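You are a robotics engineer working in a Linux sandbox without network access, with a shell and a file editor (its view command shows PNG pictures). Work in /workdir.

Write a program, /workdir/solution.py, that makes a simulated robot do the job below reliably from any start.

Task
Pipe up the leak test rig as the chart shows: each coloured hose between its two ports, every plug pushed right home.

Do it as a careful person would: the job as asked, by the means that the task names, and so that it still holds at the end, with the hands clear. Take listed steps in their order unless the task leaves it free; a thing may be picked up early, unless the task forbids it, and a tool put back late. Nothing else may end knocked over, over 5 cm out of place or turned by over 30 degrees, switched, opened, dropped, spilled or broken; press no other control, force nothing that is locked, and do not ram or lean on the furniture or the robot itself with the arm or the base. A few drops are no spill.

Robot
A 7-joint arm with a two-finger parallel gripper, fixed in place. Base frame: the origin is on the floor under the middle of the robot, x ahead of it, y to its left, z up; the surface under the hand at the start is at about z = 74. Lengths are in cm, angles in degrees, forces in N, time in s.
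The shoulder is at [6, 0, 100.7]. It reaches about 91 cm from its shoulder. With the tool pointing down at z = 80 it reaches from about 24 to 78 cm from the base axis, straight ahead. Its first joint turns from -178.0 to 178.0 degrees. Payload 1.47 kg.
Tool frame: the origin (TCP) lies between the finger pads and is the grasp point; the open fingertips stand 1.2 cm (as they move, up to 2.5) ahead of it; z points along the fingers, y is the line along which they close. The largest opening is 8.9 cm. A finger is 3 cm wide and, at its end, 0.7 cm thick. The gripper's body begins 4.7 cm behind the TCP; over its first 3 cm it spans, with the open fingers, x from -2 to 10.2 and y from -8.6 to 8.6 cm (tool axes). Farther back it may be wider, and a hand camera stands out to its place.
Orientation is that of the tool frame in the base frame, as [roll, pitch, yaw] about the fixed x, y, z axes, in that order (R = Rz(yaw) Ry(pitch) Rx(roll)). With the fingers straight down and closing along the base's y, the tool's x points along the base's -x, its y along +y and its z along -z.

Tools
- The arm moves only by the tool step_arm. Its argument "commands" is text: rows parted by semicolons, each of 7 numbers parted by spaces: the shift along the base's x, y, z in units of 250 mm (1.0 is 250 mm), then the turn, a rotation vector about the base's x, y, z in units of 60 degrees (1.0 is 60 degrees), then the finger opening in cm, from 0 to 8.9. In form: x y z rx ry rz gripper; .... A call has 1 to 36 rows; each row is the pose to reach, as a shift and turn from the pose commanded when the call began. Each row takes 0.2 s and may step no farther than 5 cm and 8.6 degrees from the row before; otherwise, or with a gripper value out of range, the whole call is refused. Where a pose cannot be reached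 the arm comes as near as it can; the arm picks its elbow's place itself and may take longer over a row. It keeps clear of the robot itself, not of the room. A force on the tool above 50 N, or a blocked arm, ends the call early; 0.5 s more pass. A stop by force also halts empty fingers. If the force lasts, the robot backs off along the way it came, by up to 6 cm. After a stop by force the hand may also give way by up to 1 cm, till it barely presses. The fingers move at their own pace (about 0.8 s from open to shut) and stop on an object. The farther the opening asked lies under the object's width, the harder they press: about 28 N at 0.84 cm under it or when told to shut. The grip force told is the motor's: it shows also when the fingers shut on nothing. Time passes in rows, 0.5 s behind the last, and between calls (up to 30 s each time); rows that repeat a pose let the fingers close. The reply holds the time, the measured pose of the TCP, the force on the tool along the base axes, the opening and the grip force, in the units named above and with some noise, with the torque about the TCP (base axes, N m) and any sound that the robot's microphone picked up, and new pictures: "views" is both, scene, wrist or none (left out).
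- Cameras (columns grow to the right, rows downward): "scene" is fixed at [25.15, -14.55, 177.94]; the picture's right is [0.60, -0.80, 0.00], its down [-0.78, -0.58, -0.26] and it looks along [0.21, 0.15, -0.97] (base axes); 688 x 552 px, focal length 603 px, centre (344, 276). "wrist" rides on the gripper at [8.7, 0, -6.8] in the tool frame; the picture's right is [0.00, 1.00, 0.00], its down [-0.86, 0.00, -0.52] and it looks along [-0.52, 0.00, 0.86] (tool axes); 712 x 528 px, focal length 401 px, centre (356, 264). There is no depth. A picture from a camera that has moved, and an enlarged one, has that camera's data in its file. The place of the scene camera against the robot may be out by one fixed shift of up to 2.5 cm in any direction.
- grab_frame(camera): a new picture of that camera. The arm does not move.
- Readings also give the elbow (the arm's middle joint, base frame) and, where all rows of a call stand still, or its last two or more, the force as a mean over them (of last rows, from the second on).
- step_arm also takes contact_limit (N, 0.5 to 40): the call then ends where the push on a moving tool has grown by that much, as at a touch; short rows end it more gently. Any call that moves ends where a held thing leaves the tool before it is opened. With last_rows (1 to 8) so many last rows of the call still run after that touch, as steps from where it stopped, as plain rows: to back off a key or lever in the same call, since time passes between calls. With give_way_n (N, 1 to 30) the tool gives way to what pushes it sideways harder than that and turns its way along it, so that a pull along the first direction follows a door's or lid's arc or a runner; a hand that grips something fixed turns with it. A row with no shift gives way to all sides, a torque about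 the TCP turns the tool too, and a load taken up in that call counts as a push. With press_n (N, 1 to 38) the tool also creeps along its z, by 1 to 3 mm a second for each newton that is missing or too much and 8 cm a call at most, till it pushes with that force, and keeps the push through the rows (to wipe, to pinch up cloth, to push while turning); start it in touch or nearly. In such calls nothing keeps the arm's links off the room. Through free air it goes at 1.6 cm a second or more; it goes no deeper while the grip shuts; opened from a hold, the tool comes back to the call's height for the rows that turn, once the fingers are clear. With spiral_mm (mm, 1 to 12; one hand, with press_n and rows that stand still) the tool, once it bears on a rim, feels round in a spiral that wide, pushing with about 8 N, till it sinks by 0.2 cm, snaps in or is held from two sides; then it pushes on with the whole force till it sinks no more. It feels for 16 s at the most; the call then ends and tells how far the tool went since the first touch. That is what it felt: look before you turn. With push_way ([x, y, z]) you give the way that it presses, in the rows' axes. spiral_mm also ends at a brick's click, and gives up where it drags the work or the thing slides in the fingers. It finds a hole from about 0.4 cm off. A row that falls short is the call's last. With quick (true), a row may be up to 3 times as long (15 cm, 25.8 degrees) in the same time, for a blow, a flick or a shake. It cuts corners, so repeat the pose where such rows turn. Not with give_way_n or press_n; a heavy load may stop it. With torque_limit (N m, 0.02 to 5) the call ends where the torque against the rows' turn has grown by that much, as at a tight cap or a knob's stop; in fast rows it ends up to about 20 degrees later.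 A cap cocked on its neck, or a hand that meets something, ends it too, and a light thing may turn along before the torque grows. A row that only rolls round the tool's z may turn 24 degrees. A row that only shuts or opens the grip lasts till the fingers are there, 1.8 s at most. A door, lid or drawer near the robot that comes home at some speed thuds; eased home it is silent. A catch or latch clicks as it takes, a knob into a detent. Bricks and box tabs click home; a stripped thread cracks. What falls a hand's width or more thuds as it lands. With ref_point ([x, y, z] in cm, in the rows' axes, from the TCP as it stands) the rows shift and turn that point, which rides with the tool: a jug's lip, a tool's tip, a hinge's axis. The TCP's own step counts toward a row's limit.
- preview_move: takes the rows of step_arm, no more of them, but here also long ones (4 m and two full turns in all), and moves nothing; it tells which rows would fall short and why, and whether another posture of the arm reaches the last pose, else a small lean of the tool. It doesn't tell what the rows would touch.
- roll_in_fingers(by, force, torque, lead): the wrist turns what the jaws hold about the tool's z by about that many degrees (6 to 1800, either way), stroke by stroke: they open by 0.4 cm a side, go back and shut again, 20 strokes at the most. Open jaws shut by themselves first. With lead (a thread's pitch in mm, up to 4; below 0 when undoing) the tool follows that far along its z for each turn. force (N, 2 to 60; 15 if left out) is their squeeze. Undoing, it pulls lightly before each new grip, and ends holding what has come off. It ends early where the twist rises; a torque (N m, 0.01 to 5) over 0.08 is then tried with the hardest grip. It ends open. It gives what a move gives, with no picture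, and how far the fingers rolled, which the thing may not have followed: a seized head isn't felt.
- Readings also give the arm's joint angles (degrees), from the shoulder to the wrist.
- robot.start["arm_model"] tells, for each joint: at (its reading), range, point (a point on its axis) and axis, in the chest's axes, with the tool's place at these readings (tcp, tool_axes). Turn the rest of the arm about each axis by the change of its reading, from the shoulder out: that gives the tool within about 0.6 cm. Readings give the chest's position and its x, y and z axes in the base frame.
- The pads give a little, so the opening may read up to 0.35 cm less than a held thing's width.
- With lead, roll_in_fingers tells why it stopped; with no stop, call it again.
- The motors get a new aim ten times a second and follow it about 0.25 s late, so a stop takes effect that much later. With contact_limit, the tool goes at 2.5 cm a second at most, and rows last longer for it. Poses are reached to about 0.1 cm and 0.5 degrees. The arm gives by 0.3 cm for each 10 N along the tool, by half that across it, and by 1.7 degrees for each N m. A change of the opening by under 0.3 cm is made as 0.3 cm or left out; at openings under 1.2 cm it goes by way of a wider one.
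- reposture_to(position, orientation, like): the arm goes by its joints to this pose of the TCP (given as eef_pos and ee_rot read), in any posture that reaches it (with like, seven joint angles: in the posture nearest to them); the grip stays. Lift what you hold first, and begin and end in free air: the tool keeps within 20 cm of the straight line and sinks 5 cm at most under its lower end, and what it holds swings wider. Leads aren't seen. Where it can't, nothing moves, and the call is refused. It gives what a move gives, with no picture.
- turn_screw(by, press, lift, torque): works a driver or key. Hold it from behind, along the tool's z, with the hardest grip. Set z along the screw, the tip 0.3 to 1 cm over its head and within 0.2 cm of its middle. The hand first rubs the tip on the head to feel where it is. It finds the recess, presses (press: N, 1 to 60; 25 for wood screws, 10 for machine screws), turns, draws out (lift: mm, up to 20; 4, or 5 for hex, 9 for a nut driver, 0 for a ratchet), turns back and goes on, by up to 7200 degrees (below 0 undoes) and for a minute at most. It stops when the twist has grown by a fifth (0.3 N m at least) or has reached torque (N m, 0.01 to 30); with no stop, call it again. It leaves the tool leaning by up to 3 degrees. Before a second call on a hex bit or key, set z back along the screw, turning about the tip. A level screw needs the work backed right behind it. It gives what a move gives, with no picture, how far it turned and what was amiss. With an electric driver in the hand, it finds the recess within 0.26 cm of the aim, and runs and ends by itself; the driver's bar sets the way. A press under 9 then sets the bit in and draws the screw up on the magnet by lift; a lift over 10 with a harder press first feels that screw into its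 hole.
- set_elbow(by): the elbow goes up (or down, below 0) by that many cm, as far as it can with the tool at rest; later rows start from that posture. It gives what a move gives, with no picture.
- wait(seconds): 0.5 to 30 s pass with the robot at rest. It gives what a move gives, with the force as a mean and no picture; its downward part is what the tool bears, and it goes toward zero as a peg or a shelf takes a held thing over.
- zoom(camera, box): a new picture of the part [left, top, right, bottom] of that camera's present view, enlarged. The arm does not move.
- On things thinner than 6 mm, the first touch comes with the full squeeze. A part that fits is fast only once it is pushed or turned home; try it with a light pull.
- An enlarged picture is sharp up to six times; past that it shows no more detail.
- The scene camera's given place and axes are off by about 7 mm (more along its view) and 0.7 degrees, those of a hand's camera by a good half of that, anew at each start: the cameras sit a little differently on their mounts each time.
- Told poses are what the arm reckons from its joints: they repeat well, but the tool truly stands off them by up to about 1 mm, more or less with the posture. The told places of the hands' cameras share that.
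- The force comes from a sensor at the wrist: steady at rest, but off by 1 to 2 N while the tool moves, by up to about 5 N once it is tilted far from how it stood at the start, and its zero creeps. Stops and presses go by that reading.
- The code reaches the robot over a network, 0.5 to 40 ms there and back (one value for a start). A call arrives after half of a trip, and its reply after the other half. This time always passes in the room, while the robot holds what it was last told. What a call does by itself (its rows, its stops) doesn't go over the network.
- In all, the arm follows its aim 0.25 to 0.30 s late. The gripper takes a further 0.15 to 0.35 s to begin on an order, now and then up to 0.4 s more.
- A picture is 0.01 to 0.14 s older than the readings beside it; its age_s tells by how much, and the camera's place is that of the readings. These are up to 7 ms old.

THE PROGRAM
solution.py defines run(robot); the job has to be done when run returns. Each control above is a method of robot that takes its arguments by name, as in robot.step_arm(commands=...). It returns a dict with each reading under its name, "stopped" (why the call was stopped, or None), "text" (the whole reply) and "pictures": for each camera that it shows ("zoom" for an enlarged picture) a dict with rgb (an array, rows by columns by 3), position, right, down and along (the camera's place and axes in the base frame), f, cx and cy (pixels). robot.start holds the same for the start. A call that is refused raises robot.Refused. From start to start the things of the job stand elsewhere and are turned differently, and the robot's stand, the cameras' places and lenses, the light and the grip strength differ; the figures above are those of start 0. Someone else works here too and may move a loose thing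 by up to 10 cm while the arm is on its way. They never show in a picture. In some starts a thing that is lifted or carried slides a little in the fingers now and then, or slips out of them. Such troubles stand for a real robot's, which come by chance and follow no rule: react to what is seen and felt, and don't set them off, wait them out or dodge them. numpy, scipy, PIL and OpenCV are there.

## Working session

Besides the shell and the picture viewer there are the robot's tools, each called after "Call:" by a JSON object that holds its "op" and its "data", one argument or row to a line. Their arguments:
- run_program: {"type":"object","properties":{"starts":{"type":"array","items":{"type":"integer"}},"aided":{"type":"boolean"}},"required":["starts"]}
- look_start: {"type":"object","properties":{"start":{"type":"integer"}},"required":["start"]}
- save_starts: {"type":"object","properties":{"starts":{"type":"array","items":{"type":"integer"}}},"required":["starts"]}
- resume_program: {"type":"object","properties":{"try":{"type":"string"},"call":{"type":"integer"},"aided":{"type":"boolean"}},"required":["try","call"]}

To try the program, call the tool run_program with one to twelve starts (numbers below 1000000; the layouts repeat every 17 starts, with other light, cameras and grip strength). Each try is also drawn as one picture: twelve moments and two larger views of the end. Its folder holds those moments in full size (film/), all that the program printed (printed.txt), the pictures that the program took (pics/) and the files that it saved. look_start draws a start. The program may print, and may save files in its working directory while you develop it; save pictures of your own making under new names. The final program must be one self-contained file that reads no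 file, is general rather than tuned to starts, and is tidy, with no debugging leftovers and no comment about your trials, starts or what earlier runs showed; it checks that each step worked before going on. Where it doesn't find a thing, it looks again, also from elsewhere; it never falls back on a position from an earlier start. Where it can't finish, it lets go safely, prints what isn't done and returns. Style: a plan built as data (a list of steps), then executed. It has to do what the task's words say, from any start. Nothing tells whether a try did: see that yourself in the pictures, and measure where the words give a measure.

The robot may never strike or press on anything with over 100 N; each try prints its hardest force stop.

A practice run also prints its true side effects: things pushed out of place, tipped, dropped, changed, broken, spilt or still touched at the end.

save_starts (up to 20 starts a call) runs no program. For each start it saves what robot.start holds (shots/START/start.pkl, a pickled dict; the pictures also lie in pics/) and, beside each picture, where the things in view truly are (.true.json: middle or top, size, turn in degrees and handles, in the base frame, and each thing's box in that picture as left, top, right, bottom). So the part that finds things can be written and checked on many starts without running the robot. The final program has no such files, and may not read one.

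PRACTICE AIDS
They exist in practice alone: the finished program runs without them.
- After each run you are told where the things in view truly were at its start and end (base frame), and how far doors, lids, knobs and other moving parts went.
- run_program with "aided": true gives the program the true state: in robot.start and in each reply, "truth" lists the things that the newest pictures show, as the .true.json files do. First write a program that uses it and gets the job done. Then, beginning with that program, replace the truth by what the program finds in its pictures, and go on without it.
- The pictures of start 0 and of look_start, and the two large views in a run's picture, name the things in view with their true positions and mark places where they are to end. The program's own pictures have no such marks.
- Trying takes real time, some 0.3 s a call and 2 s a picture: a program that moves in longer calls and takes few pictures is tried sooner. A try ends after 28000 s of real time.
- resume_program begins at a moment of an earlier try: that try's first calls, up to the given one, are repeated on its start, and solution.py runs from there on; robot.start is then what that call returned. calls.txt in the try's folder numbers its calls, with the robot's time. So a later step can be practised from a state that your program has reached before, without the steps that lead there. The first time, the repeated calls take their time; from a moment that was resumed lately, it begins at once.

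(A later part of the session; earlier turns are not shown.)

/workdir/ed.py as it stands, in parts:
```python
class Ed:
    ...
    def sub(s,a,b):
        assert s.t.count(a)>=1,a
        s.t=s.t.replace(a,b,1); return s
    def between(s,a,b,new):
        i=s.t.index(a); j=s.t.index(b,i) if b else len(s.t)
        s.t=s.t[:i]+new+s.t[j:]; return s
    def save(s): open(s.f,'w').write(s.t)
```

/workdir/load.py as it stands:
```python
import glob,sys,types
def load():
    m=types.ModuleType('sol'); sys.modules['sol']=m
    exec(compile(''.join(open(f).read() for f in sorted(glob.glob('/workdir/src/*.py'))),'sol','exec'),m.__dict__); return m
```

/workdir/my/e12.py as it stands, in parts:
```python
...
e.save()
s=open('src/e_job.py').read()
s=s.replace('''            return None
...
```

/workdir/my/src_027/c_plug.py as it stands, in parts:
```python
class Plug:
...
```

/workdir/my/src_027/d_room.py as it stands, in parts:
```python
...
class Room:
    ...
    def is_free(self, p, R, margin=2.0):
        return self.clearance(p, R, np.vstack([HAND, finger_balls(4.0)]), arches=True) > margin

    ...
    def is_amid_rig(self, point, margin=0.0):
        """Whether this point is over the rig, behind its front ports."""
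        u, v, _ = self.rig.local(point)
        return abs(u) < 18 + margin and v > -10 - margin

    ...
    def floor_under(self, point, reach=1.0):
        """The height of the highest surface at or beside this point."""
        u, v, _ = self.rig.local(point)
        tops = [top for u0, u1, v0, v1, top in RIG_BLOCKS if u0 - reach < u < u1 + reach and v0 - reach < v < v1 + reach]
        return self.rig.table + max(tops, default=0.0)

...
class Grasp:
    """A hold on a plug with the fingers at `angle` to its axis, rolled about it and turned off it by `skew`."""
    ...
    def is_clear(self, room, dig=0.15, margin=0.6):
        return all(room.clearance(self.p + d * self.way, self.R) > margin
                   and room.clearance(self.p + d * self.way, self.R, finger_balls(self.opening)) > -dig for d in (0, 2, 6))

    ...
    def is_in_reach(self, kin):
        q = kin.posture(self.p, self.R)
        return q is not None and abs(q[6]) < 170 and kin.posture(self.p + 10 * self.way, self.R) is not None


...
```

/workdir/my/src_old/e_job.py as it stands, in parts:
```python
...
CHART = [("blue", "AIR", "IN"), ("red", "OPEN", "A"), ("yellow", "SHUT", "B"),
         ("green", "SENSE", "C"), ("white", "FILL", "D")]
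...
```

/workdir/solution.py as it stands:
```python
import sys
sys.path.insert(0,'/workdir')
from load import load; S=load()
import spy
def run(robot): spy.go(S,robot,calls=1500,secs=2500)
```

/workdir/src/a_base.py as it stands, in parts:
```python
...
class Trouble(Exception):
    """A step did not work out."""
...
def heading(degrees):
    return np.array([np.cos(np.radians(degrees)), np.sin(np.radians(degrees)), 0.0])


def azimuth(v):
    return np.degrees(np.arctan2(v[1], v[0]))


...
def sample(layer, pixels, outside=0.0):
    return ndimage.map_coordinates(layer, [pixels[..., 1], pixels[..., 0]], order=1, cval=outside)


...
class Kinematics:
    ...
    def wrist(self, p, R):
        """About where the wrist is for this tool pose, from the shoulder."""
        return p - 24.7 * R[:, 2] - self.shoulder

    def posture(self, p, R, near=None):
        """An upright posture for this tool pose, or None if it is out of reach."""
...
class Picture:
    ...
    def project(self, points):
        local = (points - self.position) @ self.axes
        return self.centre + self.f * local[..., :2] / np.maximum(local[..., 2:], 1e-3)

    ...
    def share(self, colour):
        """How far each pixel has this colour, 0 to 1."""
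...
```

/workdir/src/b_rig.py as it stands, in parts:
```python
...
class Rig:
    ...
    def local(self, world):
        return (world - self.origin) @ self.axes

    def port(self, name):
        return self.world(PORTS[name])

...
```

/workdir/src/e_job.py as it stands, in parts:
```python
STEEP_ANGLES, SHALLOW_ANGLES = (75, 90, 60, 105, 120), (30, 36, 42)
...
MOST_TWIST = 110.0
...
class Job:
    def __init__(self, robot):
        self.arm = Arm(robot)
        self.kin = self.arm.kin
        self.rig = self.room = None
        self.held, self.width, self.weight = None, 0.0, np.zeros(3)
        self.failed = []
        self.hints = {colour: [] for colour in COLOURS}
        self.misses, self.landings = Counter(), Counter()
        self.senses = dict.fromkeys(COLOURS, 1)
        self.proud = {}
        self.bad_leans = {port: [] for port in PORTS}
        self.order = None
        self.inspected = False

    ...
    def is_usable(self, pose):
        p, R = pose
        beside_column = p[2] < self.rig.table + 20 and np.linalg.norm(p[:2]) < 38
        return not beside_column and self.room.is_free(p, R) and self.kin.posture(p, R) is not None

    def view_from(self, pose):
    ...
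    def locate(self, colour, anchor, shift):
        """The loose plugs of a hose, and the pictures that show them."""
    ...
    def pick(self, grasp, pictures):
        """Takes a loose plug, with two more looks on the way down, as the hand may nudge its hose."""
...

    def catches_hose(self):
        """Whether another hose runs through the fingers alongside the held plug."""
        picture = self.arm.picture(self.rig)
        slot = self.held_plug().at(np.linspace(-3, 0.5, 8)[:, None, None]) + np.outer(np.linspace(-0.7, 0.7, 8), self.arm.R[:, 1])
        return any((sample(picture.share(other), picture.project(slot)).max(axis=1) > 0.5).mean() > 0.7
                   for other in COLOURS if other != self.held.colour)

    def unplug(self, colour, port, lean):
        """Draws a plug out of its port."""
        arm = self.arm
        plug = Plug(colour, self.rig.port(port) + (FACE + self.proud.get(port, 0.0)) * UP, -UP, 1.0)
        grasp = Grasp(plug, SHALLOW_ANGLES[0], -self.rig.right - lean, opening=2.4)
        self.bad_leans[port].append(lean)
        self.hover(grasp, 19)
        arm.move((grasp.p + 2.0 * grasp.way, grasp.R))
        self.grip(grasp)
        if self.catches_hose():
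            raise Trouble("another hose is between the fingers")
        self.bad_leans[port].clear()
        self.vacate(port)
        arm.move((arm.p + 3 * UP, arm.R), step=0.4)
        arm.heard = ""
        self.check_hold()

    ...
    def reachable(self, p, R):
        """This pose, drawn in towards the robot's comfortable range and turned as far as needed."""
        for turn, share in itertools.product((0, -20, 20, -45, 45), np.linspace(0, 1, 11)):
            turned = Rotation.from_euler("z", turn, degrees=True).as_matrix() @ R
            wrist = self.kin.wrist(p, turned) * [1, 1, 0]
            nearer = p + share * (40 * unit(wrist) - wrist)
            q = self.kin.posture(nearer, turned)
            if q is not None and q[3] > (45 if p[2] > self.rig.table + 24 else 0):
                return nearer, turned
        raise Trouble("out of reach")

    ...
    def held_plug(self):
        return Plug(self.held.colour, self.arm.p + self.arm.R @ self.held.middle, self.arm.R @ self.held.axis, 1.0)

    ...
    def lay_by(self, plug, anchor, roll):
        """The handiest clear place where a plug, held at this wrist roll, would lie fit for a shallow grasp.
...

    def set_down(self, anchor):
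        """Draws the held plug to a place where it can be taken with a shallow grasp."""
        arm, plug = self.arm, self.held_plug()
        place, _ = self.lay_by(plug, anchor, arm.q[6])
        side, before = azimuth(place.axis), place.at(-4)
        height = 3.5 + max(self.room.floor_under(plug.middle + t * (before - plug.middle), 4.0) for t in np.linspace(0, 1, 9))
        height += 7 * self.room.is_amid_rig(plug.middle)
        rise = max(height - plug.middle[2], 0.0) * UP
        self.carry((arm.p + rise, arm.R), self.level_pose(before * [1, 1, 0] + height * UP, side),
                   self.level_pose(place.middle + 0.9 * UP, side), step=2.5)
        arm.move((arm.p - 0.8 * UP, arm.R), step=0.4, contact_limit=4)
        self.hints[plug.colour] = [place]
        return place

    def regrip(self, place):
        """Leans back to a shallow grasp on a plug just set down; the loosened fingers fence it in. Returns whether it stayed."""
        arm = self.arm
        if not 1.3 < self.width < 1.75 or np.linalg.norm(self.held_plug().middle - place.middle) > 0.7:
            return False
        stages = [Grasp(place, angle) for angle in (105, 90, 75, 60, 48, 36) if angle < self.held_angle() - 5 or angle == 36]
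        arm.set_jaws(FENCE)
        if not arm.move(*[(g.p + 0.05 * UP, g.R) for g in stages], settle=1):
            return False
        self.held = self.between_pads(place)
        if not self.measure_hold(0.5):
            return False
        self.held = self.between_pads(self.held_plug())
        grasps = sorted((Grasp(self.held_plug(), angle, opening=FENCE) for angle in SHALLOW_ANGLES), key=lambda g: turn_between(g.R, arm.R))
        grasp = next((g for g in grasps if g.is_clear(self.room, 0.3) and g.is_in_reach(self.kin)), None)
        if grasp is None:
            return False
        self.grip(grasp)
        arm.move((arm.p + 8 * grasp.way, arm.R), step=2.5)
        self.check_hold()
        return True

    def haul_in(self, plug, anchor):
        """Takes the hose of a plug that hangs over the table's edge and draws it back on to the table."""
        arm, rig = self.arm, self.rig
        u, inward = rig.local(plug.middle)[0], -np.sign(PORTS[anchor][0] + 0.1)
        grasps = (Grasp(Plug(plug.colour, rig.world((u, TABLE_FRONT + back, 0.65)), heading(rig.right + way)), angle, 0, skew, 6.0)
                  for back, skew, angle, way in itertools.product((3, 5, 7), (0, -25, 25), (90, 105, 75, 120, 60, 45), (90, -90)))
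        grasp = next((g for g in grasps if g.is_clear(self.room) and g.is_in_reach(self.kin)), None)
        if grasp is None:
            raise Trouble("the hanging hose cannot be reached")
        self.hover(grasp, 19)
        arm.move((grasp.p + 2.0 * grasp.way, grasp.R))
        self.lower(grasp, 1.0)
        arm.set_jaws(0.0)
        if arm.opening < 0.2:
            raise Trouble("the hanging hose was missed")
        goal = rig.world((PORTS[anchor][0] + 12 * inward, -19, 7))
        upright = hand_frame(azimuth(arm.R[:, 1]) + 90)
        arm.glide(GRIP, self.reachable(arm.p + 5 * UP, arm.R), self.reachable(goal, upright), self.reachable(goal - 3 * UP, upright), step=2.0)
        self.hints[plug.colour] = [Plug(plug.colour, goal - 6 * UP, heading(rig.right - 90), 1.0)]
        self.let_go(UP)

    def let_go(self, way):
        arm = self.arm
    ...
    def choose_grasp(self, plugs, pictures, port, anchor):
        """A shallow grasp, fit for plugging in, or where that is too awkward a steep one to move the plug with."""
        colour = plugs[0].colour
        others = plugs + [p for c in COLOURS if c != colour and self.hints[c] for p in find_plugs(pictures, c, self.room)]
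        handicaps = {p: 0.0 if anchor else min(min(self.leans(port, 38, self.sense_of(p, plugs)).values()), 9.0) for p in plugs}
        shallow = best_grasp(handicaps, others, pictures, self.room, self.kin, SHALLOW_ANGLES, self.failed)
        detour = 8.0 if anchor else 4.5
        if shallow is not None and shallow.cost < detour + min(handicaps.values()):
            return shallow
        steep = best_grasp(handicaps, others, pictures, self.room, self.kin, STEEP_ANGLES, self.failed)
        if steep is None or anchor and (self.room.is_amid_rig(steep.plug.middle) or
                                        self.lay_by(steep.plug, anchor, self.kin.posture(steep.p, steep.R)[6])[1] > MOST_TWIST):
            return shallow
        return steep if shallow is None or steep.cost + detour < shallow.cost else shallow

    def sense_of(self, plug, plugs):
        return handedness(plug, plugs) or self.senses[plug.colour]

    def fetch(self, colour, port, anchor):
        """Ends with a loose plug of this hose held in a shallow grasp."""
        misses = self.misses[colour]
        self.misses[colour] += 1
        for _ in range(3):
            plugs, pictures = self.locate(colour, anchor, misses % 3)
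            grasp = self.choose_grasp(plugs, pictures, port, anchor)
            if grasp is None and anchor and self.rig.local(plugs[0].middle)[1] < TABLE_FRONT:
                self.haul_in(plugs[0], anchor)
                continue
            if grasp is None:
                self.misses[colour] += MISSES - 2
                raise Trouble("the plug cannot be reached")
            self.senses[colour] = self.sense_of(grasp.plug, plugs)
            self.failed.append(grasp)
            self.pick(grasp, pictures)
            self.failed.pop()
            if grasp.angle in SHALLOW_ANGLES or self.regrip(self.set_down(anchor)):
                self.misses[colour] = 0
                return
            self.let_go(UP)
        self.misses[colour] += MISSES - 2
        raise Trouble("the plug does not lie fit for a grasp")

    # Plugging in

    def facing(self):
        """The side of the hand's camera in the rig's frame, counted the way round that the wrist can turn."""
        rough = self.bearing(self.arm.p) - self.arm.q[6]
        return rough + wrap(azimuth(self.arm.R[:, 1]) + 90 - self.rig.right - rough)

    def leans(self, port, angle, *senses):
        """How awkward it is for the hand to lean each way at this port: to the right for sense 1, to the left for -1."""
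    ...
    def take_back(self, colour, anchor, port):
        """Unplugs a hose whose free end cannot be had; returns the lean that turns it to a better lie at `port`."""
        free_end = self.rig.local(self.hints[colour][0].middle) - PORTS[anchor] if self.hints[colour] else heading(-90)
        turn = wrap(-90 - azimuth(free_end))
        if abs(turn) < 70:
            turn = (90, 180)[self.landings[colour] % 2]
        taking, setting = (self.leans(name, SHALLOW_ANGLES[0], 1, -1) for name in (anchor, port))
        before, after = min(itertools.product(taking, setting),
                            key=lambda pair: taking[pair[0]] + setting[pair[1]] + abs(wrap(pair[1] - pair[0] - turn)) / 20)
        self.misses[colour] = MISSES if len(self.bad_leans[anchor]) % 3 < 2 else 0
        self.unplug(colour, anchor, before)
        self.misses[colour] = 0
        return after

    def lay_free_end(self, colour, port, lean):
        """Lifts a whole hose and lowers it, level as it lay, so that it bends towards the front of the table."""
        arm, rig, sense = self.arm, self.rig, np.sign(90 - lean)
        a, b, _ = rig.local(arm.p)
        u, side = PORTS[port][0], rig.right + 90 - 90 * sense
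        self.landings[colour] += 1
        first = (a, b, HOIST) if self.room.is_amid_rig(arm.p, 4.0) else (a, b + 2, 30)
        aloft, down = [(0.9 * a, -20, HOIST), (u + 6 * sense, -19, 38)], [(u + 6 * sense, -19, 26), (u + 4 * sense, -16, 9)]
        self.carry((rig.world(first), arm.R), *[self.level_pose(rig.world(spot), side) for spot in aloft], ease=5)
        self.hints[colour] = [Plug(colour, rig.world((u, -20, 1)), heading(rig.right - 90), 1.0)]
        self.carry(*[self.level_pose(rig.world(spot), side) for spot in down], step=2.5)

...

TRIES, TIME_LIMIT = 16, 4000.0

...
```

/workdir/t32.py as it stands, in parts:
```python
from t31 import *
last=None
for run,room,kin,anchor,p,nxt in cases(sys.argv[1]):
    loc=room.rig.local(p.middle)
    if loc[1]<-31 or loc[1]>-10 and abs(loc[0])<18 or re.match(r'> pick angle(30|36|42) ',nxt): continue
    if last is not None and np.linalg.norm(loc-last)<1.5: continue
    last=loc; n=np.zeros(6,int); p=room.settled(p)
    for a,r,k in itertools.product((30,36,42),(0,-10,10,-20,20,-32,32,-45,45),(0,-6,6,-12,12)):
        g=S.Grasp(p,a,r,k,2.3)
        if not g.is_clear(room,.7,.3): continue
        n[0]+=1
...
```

```bash
cd /workdir; cat > my/e13.py <<'E'
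from ed import Ed
e=Ed('src/e_job.py')
e.sub('self.misses, self.landings = Counter(), Counter()','self.misses, self.retakes = Counter(), Counter()')
e.sub('''        return not beside_column and self.room.is_free(p, R) and self.kin.posture(p, R) is not None
''','''        cramped = np.linalg.norm(self.kin.wrist(p, R)) < 32
        return not (beside_column or cramped) and self.room.is_free(p, R) and self.kin.posture(p, R) is not None
''')
e.between('    def catches_hose(self):','    def unplug(self','''    def catches_hose(self):
        """Whether another hose is seen to run through the fingers; a plug that stands in the line of sight does not count."""
        picture, plug = self.arm.picture(self.rig), self.held_plug()
        sight = np.linspace(plug.middle, picture.position, 12)
        others = [colour for colour, *ports in CHART if colour != plug.colour
                  and all(np.linalg.norm((sight - self.rig.port(port))[:, :2], axis=1).min() > 1.5 for port in ports)]
        slot = plug.at(np.linspace(-3, 0.5, 8)[:, None, None]) + np.outer(np.linspace(-0.7, 0.7, 8), self.arm.R[:, 1])
        return any((sample(picture.share(other), picture.project(slot)).max(axis=1) > 0.5).mean() > 0.7 for other in others)

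''')
e.sub('''            if q is not None and q[3] > (45 if p[2] > self.rig.table + 24 else 0):
''','''            if q is not None and (45 < q[3] < 153 or p[2] < self.rig.table + 24):
''')
e.between('    def set_down(self, anchor):','        side, before = azimuth','''    def place_beside(self, plug):
        """A place fit for a shallow grasp, or None; its hose would draw the plug back from any but one close beside it."""
        options = itertools.product(np.arange(-9, 9.1, 1.5), range(-70, 71, 10), (0, -1.5, 1.5, 3))
        for across, turn, along in sorted(options, key=lambda option: np.linalg.norm(np.divide(option, (5, 40, 1.8)))):
            side = azimuth(plug.axis) + turn / 2
            middle = plug.middle + across * heading(side + 90) + along * heading(side)
            middle[2] = self.rig.table + BODY_RADIUS
            place = Plug(plug.colour, middle, heading(side + turn / 2), 1.0)
            if self.room.floor_under(middle, 2.0) == self.rig.table and self.rig.local(middle)[1] > TABLE_FRONT + 2:
                grasps = [Grasp(place, angle, opening=2.2) for angle in (36, 60, 90)]
                if all(g.is_clear(self.room) for g in grasps) and all(g.is_in_reach(self.kin) for g in grasps):
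                    return place
        return None

    def set_down(self, anchor, place=None):
        """Draws the held plug to a place where it can be taken with a shallow grasp."""
        arm, plug = self.arm, self.held_plug()
        place = place or self.lay_by(plug, anchor, arm.q[6])[0]
''')
e.sub('''        """Takes the hose of a plug that hangs over the table's edge and draws it back on to the table."""''',
'''        """Draws a plug that hangs over the table's edge back by its hose; returns whether that was within reach."""''')
e.sub('''            raise Trouble("the hanging hose cannot be reached")
''','''            return False
''')
e.sub('''heading(rig.right - 90), 1.0)]
        self.let_go(UP)
''','''heading(rig.right - 90), 1.0)]
        self.let_go(UP)
        return True
''')
e.sub('''        if steep is None or anchor and (self.room.is_amid_rig(steep.plug.middle) or
                                        self.lay_by(steep.plug, anchor, self.kin.posture(steep.p, steep.R)[6])[1] > MOST_TWIST):
            return shallow
        return steep if shallow is None or steep.cost + detour < shallow.cost else shallow
''','''        if steep is None or shallow is not None and shallow.cost < steep.cost + detour:
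            return shallow
        if anchor is None or self.place_beside(steep.plug):
            return steep
        twist = self.lay_by(steep.plug, anchor, self.kin.posture(steep.p, steep.R)[6])[1]
        return shallow if twist > MOST_TWIST or self.room.is_amid_rig(steep.plug.middle) else steep
''')
e.between('        misses = self.misses[colour]\n','    # Plugging in','''        misses = self.misses[colour]
        self.misses[colour] += 1
        for attempt in range(3):
            plugs, pictures = self.locate(colour, anchor, misses % 3)
            grasp = self.choose_grasp(plugs, pictures, port, anchor)
            hangs = anchor and self.rig.local(plugs[0].middle)[1] < TABLE_FRONT
            if hangs and (grasp is None or misses and not attempt) and self.haul_in(plugs[0], anchor):
                continue
            if grasp is None:
                break
            self.senses[colour] = self.sense_of(grasp.plug, plugs)
            self.failed.append(grasp)
            self.pick(grasp, pictures)
            self.failed.pop()
            if grasp.angle not in SHALLOW_ANGLES:
                beside = self.place_beside(grasp.plug) if anchor and attempt != 1 else None
                if not self.regrip(self.set_down(anchor, beside)):
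                    self.let_go(UP)
                    continue
            self.misses[colour] = 0
            return
        self.misses[colour] += 1
        raise Trouble("the plug does not lie fit for a grasp")

''')
e.sub('''            turn = (90, 180)[self.landings[colour] % 2]
''','''            turn = (180, 90)[self.retakes[colour] % 2]
''')
e.sub('''        self.misses[colour] = 0
        return after
''','''        self.misses[colour] = 0
        self.retakes[colour] += 1
        return after
''')
e.sub('''        u, side = PORTS[port][0], rig.right + 90 - 90 * sense
        self.landings[colour] += 1
''','''        u, side = PORTS[port][0] + (0, 0, 9, -9)[self.retakes[colour] % 4], rig.right + 90 - 90 * sense
''')
e.sub('TRIES, TIME_LIMIT = 16, 4000.0','TRIES, TIME_LIMIT = 30, 4000.0')
e.save()
E
PYTHONPATH=. python my/e13.py; python t14.py runs/026_start0 | cut -c1-150 | head -30; sed -i 's/^def nudged.*/def nudged(plug,room,kin):\n    j=S.Job.__new__(S.Job); j.room,j.rig,j.kin=room,room.rig,kin; r=j.place_beside(plug)\n    return r and (*room.rig.local(r.middle)[:2],S.wrap(S.azimuth(r.axis)-room.rig.right))\ndef old(plug,room,kin):/' t31.py; python t31.py 'runs/02[4567]_start[0167]' | grep -v 'angle30\|angle36\|angle42' | sed 's/roll.*=>/=>/'; python t32.py 'runs/02[567]_start[016]'
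```

```text
blue 30 0 0 3.0 3.2 0.4
 lean 180
 back 180
 put [  6.  -20.    0.8] -15.0 True 0.3
 lean 0
yellow 75 -10 0 3.0 4.0 0.6
 regrip True 36.00015911978992
 lean 0
 back 180
 put [ 12.  -23.    0.8] -30.0 True 0.2
 lean 0
green 75 0 0 2.3 4.4 1.4
 regrip True 35.99971265684872
 lean 180
 back 180
 put [ 27.  -23.    0.8] -30.0 True 0.2
 lean 0
024_start7 OPEN [  0.6 -15.8   1.5] -99 17 angle75 => [   1.7  -19.  -169. ] 0.1
025_start0 SENSE [  3.7 -16.7   1.1] -149 3 angle60 => [   5.7  -20.7 -159. ] 0.0
025_start6 AIR [ -5.7 -15.9   1.1] 7 3  the plug cannot be reached => None 1.6
025_start6 AIR [-19.6 -12.7   1. ] -102 5 angle75 => [-21.  -13.3 -32. ] 0.1
025_start6 AIR [-20.8 -14.8   0.9] -106 1 angle75 => [-20.8 -14.8 -36. ] 0.2
025_start6 SHUT [  0.3 -16.    1. ] 11 1 angle120 => None 1.3
025_start6 SHUT [ -0.2 -20.    1. ] -40 3 angle75 => None 1.8
026_start0 OPEN [ -7.8 -15.8   1.4] -176 14 angle90 => [  -7.6  -18.8 -176. ] 0.0
026_start0 SHUT [-14.  -16.3   1. ] -161 3 angle90 => [ -13.3  -19.2 -171. ] 0.0
026_start0 SHUT [-15.4 -16.    0.9] -172 2 angle105 => [-15.2 -19.  178. ] 0.0
026_start0 A [  2.4 -16.5   1. ] -28 6 angle75 => [  1.5 -19.4  -8. ] 0.0
026_start0 A [ 10.8 -16.6   1.2] -17 -7 angle75 => [ 10.5 -18.1  -7. ] 0.0
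026_start0 A [ 15.5 -16.3   1.2] -17 -8 angle90 => [ 15.1 -19.3   3. ] 0.0
026_start0 C [ 24.9 -21.    0.9] -49 -5 angle75 => [ 24.9 -21.  -69. ] 0.0
026_start6 AIR [ -1.8 -15.9   1.1] 5 2 angle120 => None 1.4
026_start6 AIR [-19.9 -11.2   1.1] -107 6 angle75 => [-21.3 -11.7 -37. ] 0.1
026_start6 OPEN [ -1.7 -15.7   1.5] -30 28 angle75 => None 1.3
026_start6 OPEN [ 14.3 -16.3   1. ] 24 8 angle90 => [ 14.8 -19.3  -6. ] 0.0
026_start6 OPEN [ 12.2 -16.2   1. ] 21 2 angle105 => [ 12.5 -17.7   1. ] 0.0
026_start6 OPEN [ 12.5 -17.5   1. ] 18 0 angle90 => [ 12.7 -19.   -2. ] 0.0
026_start6 OPEN [ 13.8 -18.3   0.9] 14 0 angle105 => [ 13.9 -19.8  -6. ] 0.0
026_start6 OPEN [ 13.7 -16.1   0.8] 21 0 angle105 => [ 14.3 -19.    1. ] 0.0
026_start6 OPEN [ -0.9 -16.8   1.1] -93 16 angle60 => None 1.0
026_start6 SENSE [ 19.4 -18.7   1.1] -5 17 angle75 => [ 19.4 -18.7   5. ] 0.0
026_start6 SENSE [ 20.9 -16.3   1.2] 8 19 angle75 => [ 21.1 -19.3  -2. ] 0.0
027_start1 SHUT [ -1.4 -16.1   1.1] 10 11 angle105 => [ -1.  -17.5  20. ] 0.0
027_start1 SHUT [  0.1 -16.    0.9] 13 6 angle105 => [  0.8 -18.9  13. ] 0.0
027_start1 SHUT [  1.2 -16.    0.9] 12 8 angle90 => [  1.8 -18.9  12. ] 0.0
027_start1 SHUT [ -2.1 -16.1   1. ] 13 14 angle105 => [ -1.8 -17.6  13. ] 0.0
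027_start1 SHUT [-13.8 -14.    1.8] -112 15 angle75 => [ -11.3  -19.7 -172. ] 0.1
025_start0 C [  6.4 -16.9   1.1] -138 5 angle75 r [0 0 0 0 0 0]
025_start0 SENSE [  3.7 -16.7   1.1] -149 3 angle60 r [4 0 0 0 0 0]
025_start6 AIR [ -5.7 -15.9   1.1] 7 3  the plug [55 28 19 19 19 19]
025_start6 AIR [-19.6 -12.7   1. ] -102 5 angle75 r [0 0 0 0 0 0]
025_start6 AIR [-20.8 -14.8   0.9] -106 1 angle75 r [0 0 0 0 0 0]
025_start6 SHUT [  0.3 -16.    1. ] 11 1 angle120  [45 20  7  5  3  3]
025_start6 SHUT [ -0.2 -20.    1. ] -40 3 angle75 r [24  6  4  4  4  4]
026_start0 OPEN [ -7.8 -15.8   1.4] -176 14 angle90 r [43 41 12 12 10  8]
026_start0 SHUT [-14.  -16.3   1. ] -161 3 angle90 r [10  0  0  0  0  0]
026_start0 SHUT [-15.6 -16.    1. ] -173 1 angle75 r [19  0  0  0  0  0]
026_start0 A [  2.4 -16.5   1. ] -28 6 angle75 r [9 0 0 0 0 0]
026_start0 A [ 10.8 -16.6   1.2] -17 -7 angle75 r [11  2  2  2  2  2]
026_start0 A [ 15.5 -16.3   1.2] -17 -8 angle90 r [4 0 0 0 0 0]
026_start0 C [ 24.9 -21.    0.9] -49 -5 angle75 r [5 2 2 2 2 2]
026_start6 AIR [ -1.8 -15.9   1.1] 5 2 angle120  [45 18  9  8  8  8]
026_start6 AIR [-19.9 -11.2   1.1] -107 6 angle75 r [0 0 0 0 0 0]
026_start6 OPEN [ -1.7 -15.7   1.5] -30 28 angle75 r [46 46 37 28 26 23]
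026_start6 OPEN [ 14.3 -16.3   1. ] 24 8 angle90 r [90 68 13 12 12 12]
026_start6 OPEN [ 12.2 -16.2   1. ] 21 2 angle105  [75 40  7  5  2  2]
026_start6 OPEN [ 13.8 -18.3   0.9] 14 0 angle105  [79 42 12 10  9  9]
026_start6 OPEN [ 13.7 -16.1   0.8] 21 0 angle105  [69 38  6  3  1  1]
026_start6 OPEN [ -0.9 -16.8   1.1] -93 16 angle60 r [1 0 0 0 0 0]
026_start6 SENSE [ 19.4 -18.7   1.1] -5 17 angle75 r [77 72 32 32 32 31]
026_start6 SENSE [ 20.9 -16.3   1.2] 8 19 angle75 r [63 61  8  8  8  8]
027_start1 SHUT [ -1.4 -16.1   1.1] 10 11 angle105  [60 47 20 19 19 17]
027_start1 SHUT [  0.1 -16.    0.9] 13 6 angle105  [58 39 19 19 18 18]
027_start1 SHUT [ -2.1 -16.1   1. ] 13 14 angle105  [62 47 21 21 19 19]
027_start1 SHUT [-13.8 -14.    1.8] -112 15 angle75 r [0 0 0 0 0 0]
```

```bash
cd /workdir; cat solution.py | tail -1; python -c "
from load import load; S=load(); print(S.Job)"
```

```text
def run(robot): spy.go(S,robot,calls=1500,secs=2500)
<class 'sol.Job'>
```

Call:
{"op": "run_program", "data": {
  "starts": [6,8,2,5,11,13,14,18],
  "aided": true
}}

```text
start 6: the program ran to its end; ended at 1192 s after 894 calls; force stops 0; side effects: none; picture: runs/029_start6/film.png
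truly, at the start (base frame, cm): blue air hose middle [40.9, 14.4, 74.3]; blue hose plug middle [30.2, 15.9, 74.7], turned -87.0 degrees; blue hose plug middle [30.4, 11.7, 74.7], turned -87.0 degrees; red air hose middle [39.0, -30.6, 74.3]; red hose plug middle [28.9, -26.9, 74.7], turned -98.0 degrees; red hose plug middle [28.2, -31.1, 74.7], turned -98.0 degrees; yellow air hose middle [37.8, 22.4, 74.3]; yellow hose plug middle [27.3, 25.0, 74.7], turned -92.0 degrees; yellow hose plug middle [27.2, 20.8, 74.7], turned -92.0 degrees; green air hose middle [50.3, 27.3, 74.3]; green hose plug middle [39.9, 30.2, 74.7], turned -95.0 degrees; green hose plug middle [39.6, 26.0, 74.7], turned -95.0 degrees; white air hose middle [47.1, -39.5, 74.3]; white hose plug middle [37.3, -43.9, 74.7], turned -54.0 degrees; white hose plug middle [39.8, -47.3, 74.7], turned -54.0 degrees; hose chart middle [70.9, -5.8, 87.3], turned -80.0 degrees
truly, at the end (base frame, cm): blue air hose middle [48.1, 8.6, 86.7]; blue hose plug middle [50.5, 2.8, 79.6], turned -99.0 degrees; blue hose plug middle [41.7, 7.6, 79.2], turned 11.0 degrees; red air hose middle [45.4, 0.8, 82.4]; red hose plug middle [50.5, -2.2, 79.6], turned -113.0 degrees; red hose plug middle [40.7, -5.4, 79.2], turned 178.0 degrees; yellow air hose middle [42.9, -1.6, 84.1]; yellow hose plug middle [50.5, -7.2, 79.6], turned -40.0 degrees; yellow hose plug middle [40.7, 1.6, 79.2], turned 158.0 degrees; green air hose middle [43.6, -12.8, 84.9]; green hose plug middle [50.5, -12.2, 79.6], turned -151.0 degrees; green hose plug middle [40.7, -22.2, 79.2], turned -152.0 degrees; white air hose middle [45.8, -14.4, 88.6]; white hose plug middle [40.7, -17.7, 79.2], turned -150.0 degrees; white hose plug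 middle [50.5, -17.2, 79.6], turned 3.0 degrees
connect red A: the hanging hose was missed
connect red A: the hanging hose was missed
connect red A: the hanging hose was missed
connect yellow B: the plug slipped out
connect yellow B: the plug is no longer where it was seen
connect yellow B: the plug slipped out
connect green SENSE: the plug does not lie fit for a grasp
connect green SENSE: the plug does not lie fit for a grasp
connect green SENSE: something is under the fingers
connect green SENSE: something is under the fingers
All five hoses are piped up.
filled 10 {} clock 1192.2 calls 891 real 1803

start 8: the program ran to its end; ended at 953 s after 720 calls; force stops 0; side effects: none; picture: runs/029_start8/film.png
truly, at the start (base frame, cm): blue air hose middle [29.8, 65.6, 75.2]; blue hose plug middle [26.0, 60.4, 74.7], turned -40.0 degrees; blue hose plug middle [29.2, 57.6, 74.7], turned -41.0 degrees; red air hose middle [68.2, 30.3, 75.0]; red hose plug middle [60.1, 24.5, 74.9], turned 116.0 degrees; red hose plug middle [61.2, 22.2, 74.7], turned 144.0 degrees; yellow air hose middle [22.5, 72.5, 74.5]; yellow hose plug middle [11.7, 69.8, 74.8], turned -65.0 degrees; yellow hose plug middle [14.5, 65.5, 75.2], turned -63.0 degrees; green air hose middle [18.0, 68.2, 74.5]; green hose plug middle [14.0, 58.7, 74.7], turned -11.0 degrees; green hose plug middle [17.2, 57.3, 74.7], turned -12.0 degrees; white air hose middle [66.7, 23.0, 74.9]; white hose plug middle [66.1, 12.5, 74.8], turned 8.0 degrees; white hose plug middle [69.5, 12.7, 74.8], turned 4.0 degrees; hose chart middle [50.5, 65.2, 87.3], turned -41.0 degrees
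truly, at the end (base frame, cm): blue air hose middle [37.9, 48.4, 83.4]; blue hose plug middle [31.2, 49.0, 79.2], turned 57.0 degrees; blue hose plug middle [40.8, 51.9, 79.6], turned -103.0 degrees; red air hose middle [38.2, 45.9, 84.5]; red hose plug middle [44.3, 48.3, 79.6], turned -173.0 degrees; red hose plug middle [39.7, 39.1, 79.2], turned 25.0 degrees; yellow air hose middle [43.0, 48.3, 82.7]; yellow hose plug middle [34.7, 44.1, 79.2], turned -132.0 degrees; yellow hose plug middle [47.9, 44.8, 79.6], turned -112.0 degrees; green air hose middle [55.7, 36.7, 83.2]; green hose plug middle [51.4, 41.2, 79.6], turned -21.0 degrees; green hose plug middle [51.6, 27.2, 79.2], turned 49.0 degrees; white air hose middle [49.9, 36.3, 88.8]; white hose plug middle [48.4, 30.4, 79.2], turned -104.0 degrees; white hose plug middle [54.9, 37.7, 79.6], turned 54.0 degrees
connect blue IN: no loose blue plug was found
connect blue IN: no loose blue plug was found
connect blue IN: no loose blue plug was found
All five hoses are piped up.
filled 10 {} clock 952.6 calls 720 real 1463

start 2: the program ran to its end; ended at 762 s after 581 calls; force stops 1, the hardest at 50 N; side effects: none; picture: runs/029_start2/film.png
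truly, at the start (base frame, cm): blue air hose middle [31.1, 44.1, 74.4]; blue hose plug middle [28.1, 38.9, 74.7], turned -70.0 degrees; blue hose plug middle [29.5, 34.9, 74.7], turned -70.0 degrees; red air hose middle [57.9, 20.0, 74.3]; red hose plug middle [48.2, 14.7, 74.7], turned -36.0 degrees; red hose plug middle [51.6, 12.2, 74.7], turned -36.0 degrees; yellow air hose middle [16.2, 62.6, 74.5]; yellow hose plug middle [6.9, 57.3, 74.7], turned -50.0 degrees; yellow hose plug middle [8.8, 55.0, 74.7], turned -54.0 degrees; green air hose middle [21.7, 56.7, 74.3]; green hose plug middle [17.2, 46.8, 74.7], turned -15.0 degrees; green hose plug middle [21.3, 46.1, 74.7], turned -14.0 degrees; white air hose middle [79.0, 28.9, 74.3]; white hose plug middle [74.2, 19.3, 74.7], turned -16.0 degrees; white hose plug middle [78.2, 18.2, 74.7], turned -16.0 degrees
truly, at the end (base frame, cm): blue air hose middle [42.6, 46.1, 81.4]; blue hose plug middle [47.9, 51.8, 79.6], turned 65.0 degrees; blue hose plug middle [38.3, 49.0, 79.2], turned 41.0 degrees; red air hose middle [47.8, 48.3, 84.1]; red hose plug middle [51.4, 48.3, 79.6], turned 16.0 degrees; red hose plug middle [46.7, 39.1, 79.2], turned 47.0 degrees; yellow air hose middle [48.8, 46.6, 89.0]; yellow hose plug middle [41.8, 44.0, 79.2], turned -94.0 degrees; yellow hose plug middle [54.9, 44.8, 79.6], turned 3.0 degrees; green air hose middle [62.0, 35.5, 85.0]; green hose plug middle [58.5, 41.2, 79.7], turned 147.0 degrees; green hose plug middle [58.6, 27.2, 79.2], turned 32.0 degrees; white air hose middle [63.4, 32.9, 84.3]; white hose plug middle [55.5, 30.4, 79.2], turned -117.0 degrees; white hose plug middle [62.0, 37.7, 79.6], turned 27.0 degrees
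connect blue IN: the arm cannot get there
All five hoses are piped up.
filled 10 {} clock 761.6 calls 578 real 1195

start 5: the program ran to its end; ended at 815 s after 687 calls; force stops 0; side effects: none; picture: runs/029_start5/film.png
truly, at the start (base frame, cm): blue air hose middle [34.8, 61.0, 74.3]; blue hose plug middle [26.7, 53.9, 74.8], turned -32.0 degrees; blue hose plug middle [30.3, 51.7, 74.7], turned -32.0 degrees; red air hose middle [65.0, 24.6, 74.3]; red hose plug middle [57.6, 16.5, 74.7], turned -24.0 degrees; red hose plug middle [61.4, 14.8, 74.7], turned -25.0 degrees; yellow air hose middle [22.0, 67.6, 74.3]; yellow hose plug middle [11.7, 64.6, 74.7], turned -63.0 degrees; yellow hose plug middle [13.6, 60.9, 74.7], turned -63.0 degrees; green air hose middle [25.0, 49.0, 74.4]; green hose plug middle [22.2, 43.8, 74.7], turned -77.0 degrees; green hose plug middle [23.2, 39.7, 74.7], turned -77.0 degrees; white air hose middle [68.3, 11.6, 74.3]; white hose plug middle [61.8, 3.1, 74.7], turned -26.0 degrees; white hose plug middle [65.6, 1.2, 74.7], turned -26.0 degrees; hose chart middle [59.4, 63.0, 87.3], turned -38.0 degrees
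truly, at the end (base frame, cm): blue air hose middle [41.6, 44.2, 87.7]; blue hose plug middle [44.3, 48.3, 79.6], turned -130.0 degrees; blue hose plug middle [34.7, 45.5, 79.2], turned 47.0 degrees; red air hose middle [47.5, 40.8, 82.0]; red hose plug middle [47.9, 44.8, 79.6], turned 27.0 degrees; red hose plug middle [43.2, 35.6, 79.2], turned 44.0 degrees; yellow air hose middle [45.3, 37.8, 83.7]; yellow hose plug middle [38.3, 40.5, 79.2], turned -71.0 degrees; yellow hose plug middle [51.4, 41.2, 79.6], turned 52.0 degrees; green air hose middle [50.4, 31.8, 82.3]; green hose plug middle [54.9, 37.7, 79.6], turned 50.0 degrees; green hose plug middle [55.1, 23.7, 79.2], turned 37.0 degrees; white air hose middle [54.4, 31.9, 89.3]; white hose plug middle [51.9, 26.9, 79.2], turned -115.0 degrees; white hose plug middle [58.5, 34.1, 79.6], turned 25.0 degrees
All five hoses are piped up.
filled 10 {} clock 815.1 calls 687 real 1365

start 11: the program ran to its end; ended at 895 s after 673 calls; force stops 0; side effects: none; picture: runs/029_start11/film.png
truly, at the start (base frame, cm): blue air hose middle [26.5, 64.3, 74.4]; blue hose plug middle [16.3, 60.7, 74.8], turned -60.0 degrees; blue hose plug middle [18.5, 57.0, 74.7], turned -59.0 degrees; red air hose middle [59.5, 26.9, 74.3]; red hose plug middle [50.4, 21.3, 74.7], turned -47.0 degrees; red hose plug middle [53.2, 18.2, 74.7], turned -47.0 degrees; yellow air hose middle [6.7, 56.3, 74.3]; yellow hose plug middle [-3.8, 57.1, 74.7], turned -79.0 degrees; yellow hose plug middle [-3.7, 52.3, 74.7], turned -81.0 degrees; green air hose middle [13.5, 57.1, 74.5]; green hose plug middle [4.6, 51.0, 74.8], turned -45.0 degrees; green hose plug middle [7.2, 48.4, 74.7], turned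 -47.0 degrees; white air hose middle [75.8, 15.3, 74.3]; white hose plug middle [65.1, 15.8, 74.7], turned -81.0 degrees; white hose plug middle [65.7, 11.6, 74.7], turned -81.0 degrees; hose chart middle [63.2, 53.1, 87.3], turned -53.0 degrees
truly, at the end (base frame, cm): blue air hose middle [28.8, 46.3, 85.5]; blue hose plug middle [24.1, 49.0, 79.2], turned -66.0 degrees; blue hose plug middle [33.7, 51.8, 79.6], turned 173.0 degrees; red air hose middle [32.4, 44.3, 82.1]; red hose plug middle [37.3, 48.3, 79.6], turned 132.0 degrees; red hose plug middle [32.6, 39.1, 79.2], turned -153.0 degrees; yellow air hose middle [35.5, 39.7, 82.3]; yellow hose plug middle [40.8, 44.7, 79.6], turned 169.0 degrees; yellow hose plug middle [27.6, 44.1, 79.2], turned 33.0 degrees; green air hose middle [43.8, 37.9, 82.5]; green hose plug middle [44.3, 41.2, 79.6], turned -36.0 degrees; green hose plug middle [44.5, 27.2, 79.2], turned 51.0 degrees; white air hose middle [42.7, 36.5, 88.4]; white hose plug middle [41.3, 30.4, 79.2], turned -109.0 degrees; white hose plug middle [47.9, 37.7, 79.6], turned -17.0 degrees
connect red A: the plug is no longer where it was seen
connect red A: the hanging hose was missed
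connect red A: the hanging hose was missed
All five hoses are piped up.
filled 10 {} clock 895.0 calls 664 real 1444

start 13: the program ran to its end; ended at 688 s after 518 calls; force stops 0; side effects: none; picture: runs/029_start13/film.png
truly, at the start (base frame, cm): blue air hose middle [28.2, 54.1, 74.3]; blue hose plug middle [19.0, 51.1, 74.7], turned -80.0 degrees; blue hose plug middle [19.8, 47.0, 74.7], turned -80.0 degrees; red air hose middle [67.2, 22.5, 74.5]; red hose plug middle [56.2, 22.0, 74.7], turned -77.0 degrees; red hose plug middle [57.9, 17.4, 74.8], turned -74.0 degrees; yellow air hose middle [17.1, 58.3, 74.7]; yellow hose plug middle [7.7, 53.0, 74.7], turned -47.0 degrees; yellow hose plug middle [10.5, 49.9, 74.7], turned -47.0 degrees; green air hose middle [20.2, 70.3, 74.3]; green hose plug middle [14.7, 61.0, 74.7], turned -19.0 degrees; green hose plug middle [18.7, 59.6, 74.7], turned -19.0 degrees; white air hose middle [58.1, 18.1, 74.3]; white hose plug middle [47.4, 17.0, 74.7], turned -74.0 degrees; white hose plug middle [48.7, 13.0, 74.7], turned -73.0 degrees
truly, at the end (base frame, cm): blue air hose middle [36.6, 55.5, 83.0]; blue hose plug middle [31.2, 49.0, 79.2], turned -136.0 degrees; blue hose plug middle [40.8, 51.8, 79.6], turned -126.0 degrees; red air hose middle [37.7, 47.4, 85.4]; red hose plug middle [44.3, 48.3, 79.6], turned 44.0 degrees; red hose plug middle [39.7, 39.1, 79.2], turned 32.0 degrees; yellow air hose middle [40.6, 42.9, 88.2]; yellow hose plug middle [47.9, 44.7, 79.6], turned -31.0 degrees; yellow hose plug middle [34.7, 44.1, 79.2], turned 23.0 degrees; green air hose middle [47.5, 35.7, 86.3]; green hose plug middle [51.4, 41.2, 79.6], turned 101.0 degrees; green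 hose plug middle [51.5, 27.2, 79.2], turned 40.0 degrees; white air hose middle [49.8, 36.2, 88.5]; white hose plug middle [48.4, 30.4, 79.2], turned -115.0 degrees; white hose plug middle [54.9, 37.7, 79.6], turned -18.0 degrees
All five hoses are piped up.
filled 10 {} clock 688.4 calls 518 real 1093

start 14: the program ran to its end; ended at 779 s after 621 calls; force stops 0; side effects: none; picture: runs/029_start14/film.png
truly, at the start (base frame, cm): blue air hose middle [24.3, 40.8, 74.3]; blue hose plug middle [14.7, 35.8, 74.7], turned -51.0 degrees; blue hose plug middle [17.4, 32.6, 74.7], turned -51.0 degrees; red air hose middle [57.1, 8.1, 74.5]; red hose plug middle [46.5, 7.1, 74.7], turned -75.0 degrees; red hose plug middle [47.5, 3.4, 74.7], turned -75.0 degrees; yellow air hose middle [16.8, 50.2, 74.3]; yellow hose plug middle [6.2, 48.5, 74.7], turned -70.0 degrees; yellow hose plug middle [7.4, 45.2, 74.7], turned -74.0 degrees; green air hose middle [26.9, 48.9, 74.6]; green hose plug middle [16.8, 45.7, 74.7], turned 103.0 degrees; green hose plug middle [18.5, 43.6, 74.9], turned 133.0 degrees; white air hose middle [64.0, 10.2, 74.4]; white hose plug middle [57.1, 2.3, 74.8], turned -29.0 degrees; white hose plug middle [58.9, 0.9, 74.7], turned -41.0 degrees
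truly, at the end (base frame, cm): blue air hose middle [38.9, 41.6, 88.6]; blue hose plug middle [44.3, 41.2, 79.6], turned -40.0 degrees; blue hose plug middle [34.7, 38.4, 79.2], turned 41.0 degrees; red air hose middle [42.7, 35.6, 87.0]; red hose plug middle [43.2, 28.5, 79.2], turned -121.0 degrees; red hose plug middle [47.9, 37.7, 79.6], turned -58.0 degrees; yellow air hose middle [45.2, 30.3, 84.3]; yellow hose plug middle [38.3, 33.4, 79.2], turned -80.0 degrees; yellow hose plug middle [51.4, 34.1, 79.6], turned 36.0 degrees; green air hose middle [51.2, 22.9, 85.6]; green hose plug middle [55.1, 16.6, 79.2], turned -113.0 degrees; green hose plug middle [54.9, 30.6, 79.6], turned 133.0 degrees; white air hose middle [51.5, 27.1, 85.3]; white hose plug middle [58.5, 27.1, 79.6], turned -9.0 degrees; white hose plug middle [51.9, 19.8, 79.2], turned -23.0 degrees
connect green C: something is under the fingers
connect green C: something is under the fingers
connect green C: something is under the fingers
connect green C: the fingers did not shut on the plug alone
All five hoses are piped up.
filled 10 {} clock 778.6 calls 621 real 1219

start 18: the program ran to its end; ended at 1120 s after 1002 calls; force stops 0; side effects: none; picture: runs/029_start18/film.png
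truly, at the start (base frame, cm): blue air hose middle [40.4, 7.5, 74.3]; blue hose plug middle [30.3, 9.1, 74.7], turned -98.0 degrees; blue hose plug middle [29.7, 5.0, 74.7], turned -98.0 degrees; red air hose middle [40.6, -31.1, 74.3]; red hose plug middle [31.3, -26.9, 74.7], turned -64.0 degrees; red hose plug middle [33.1, -30.6, 74.7], turned -64.0 degrees; yellow air hose middle [53.9, 28.6, 74.3]; yellow hose plug middle [44.0, 32.9, 74.7], turned -102.0 degrees; yellow hose plug middle [43.1, 28.8, 74.7], turned -102.0 degrees; green air hose middle [47.9, 15.2, 74.3]; green hose plug middle [39.1, 21.4, 74.7], turned -114.0 degrees; green hose plug middle [37.4, 17.6, 74.7], turned -114.0 degrees; white air hose middle [48.0, -47.2, 74.3]; white hose plug middle [38.0, -43.3, 74.7], turned -100.0 degrees; white hose plug middle [37.3, -47.4, 74.7], turned -100.0 degrees
truly, at the end (base frame, cm): blue air hose middle [51.0, -1.2, 88.5]; blue hose plug middle [55.5, -2.2, 79.6], turned -98.0 degrees; blue hose plug middle [46.7, 2.6, 79.2], turned 11.0 degrees; red air hose middle [49.6, -3.5, 82.4]; red hose plug middle [45.7, -10.4, 79.2], turned -155.0 degrees; red hose plug middle [55.5, -7.2, 79.6], turned 42.0 degrees; yellow air hose middle [50.6, -5.6, 88.6]; yellow hose plug middle [55.5, -12.2, 79.6], turned -66.0 degrees; yellow hose plug middle [45.7, -3.4, 79.2], turned -5.0 degrees; green air hose middle [48.0, -19.1, 84.7]; green hose plug middle [55.5, -17.2, 79.6], turned 34.0 degrees; green hose plug middle [45.7, -27.1, 79.3], turned -9.0 degrees; white air hose middle [50.9, -19.6, 89.0]; white hose plug middle [45.7, -22.7, 79.2], turned -85.0 degrees; white hose plug middle [55.5, -22.2, 79.6], turned 25.0 degrees
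connect red A: the fingers did not shut on the plug alone
connect white FILL: the plug does not find the bore
connect white FILL: the arm cannot get there
connect white D: something is under the fingers
All five hoses are piped up.
filled 10 {} clock 1120.0 calls 996 real 1923
```

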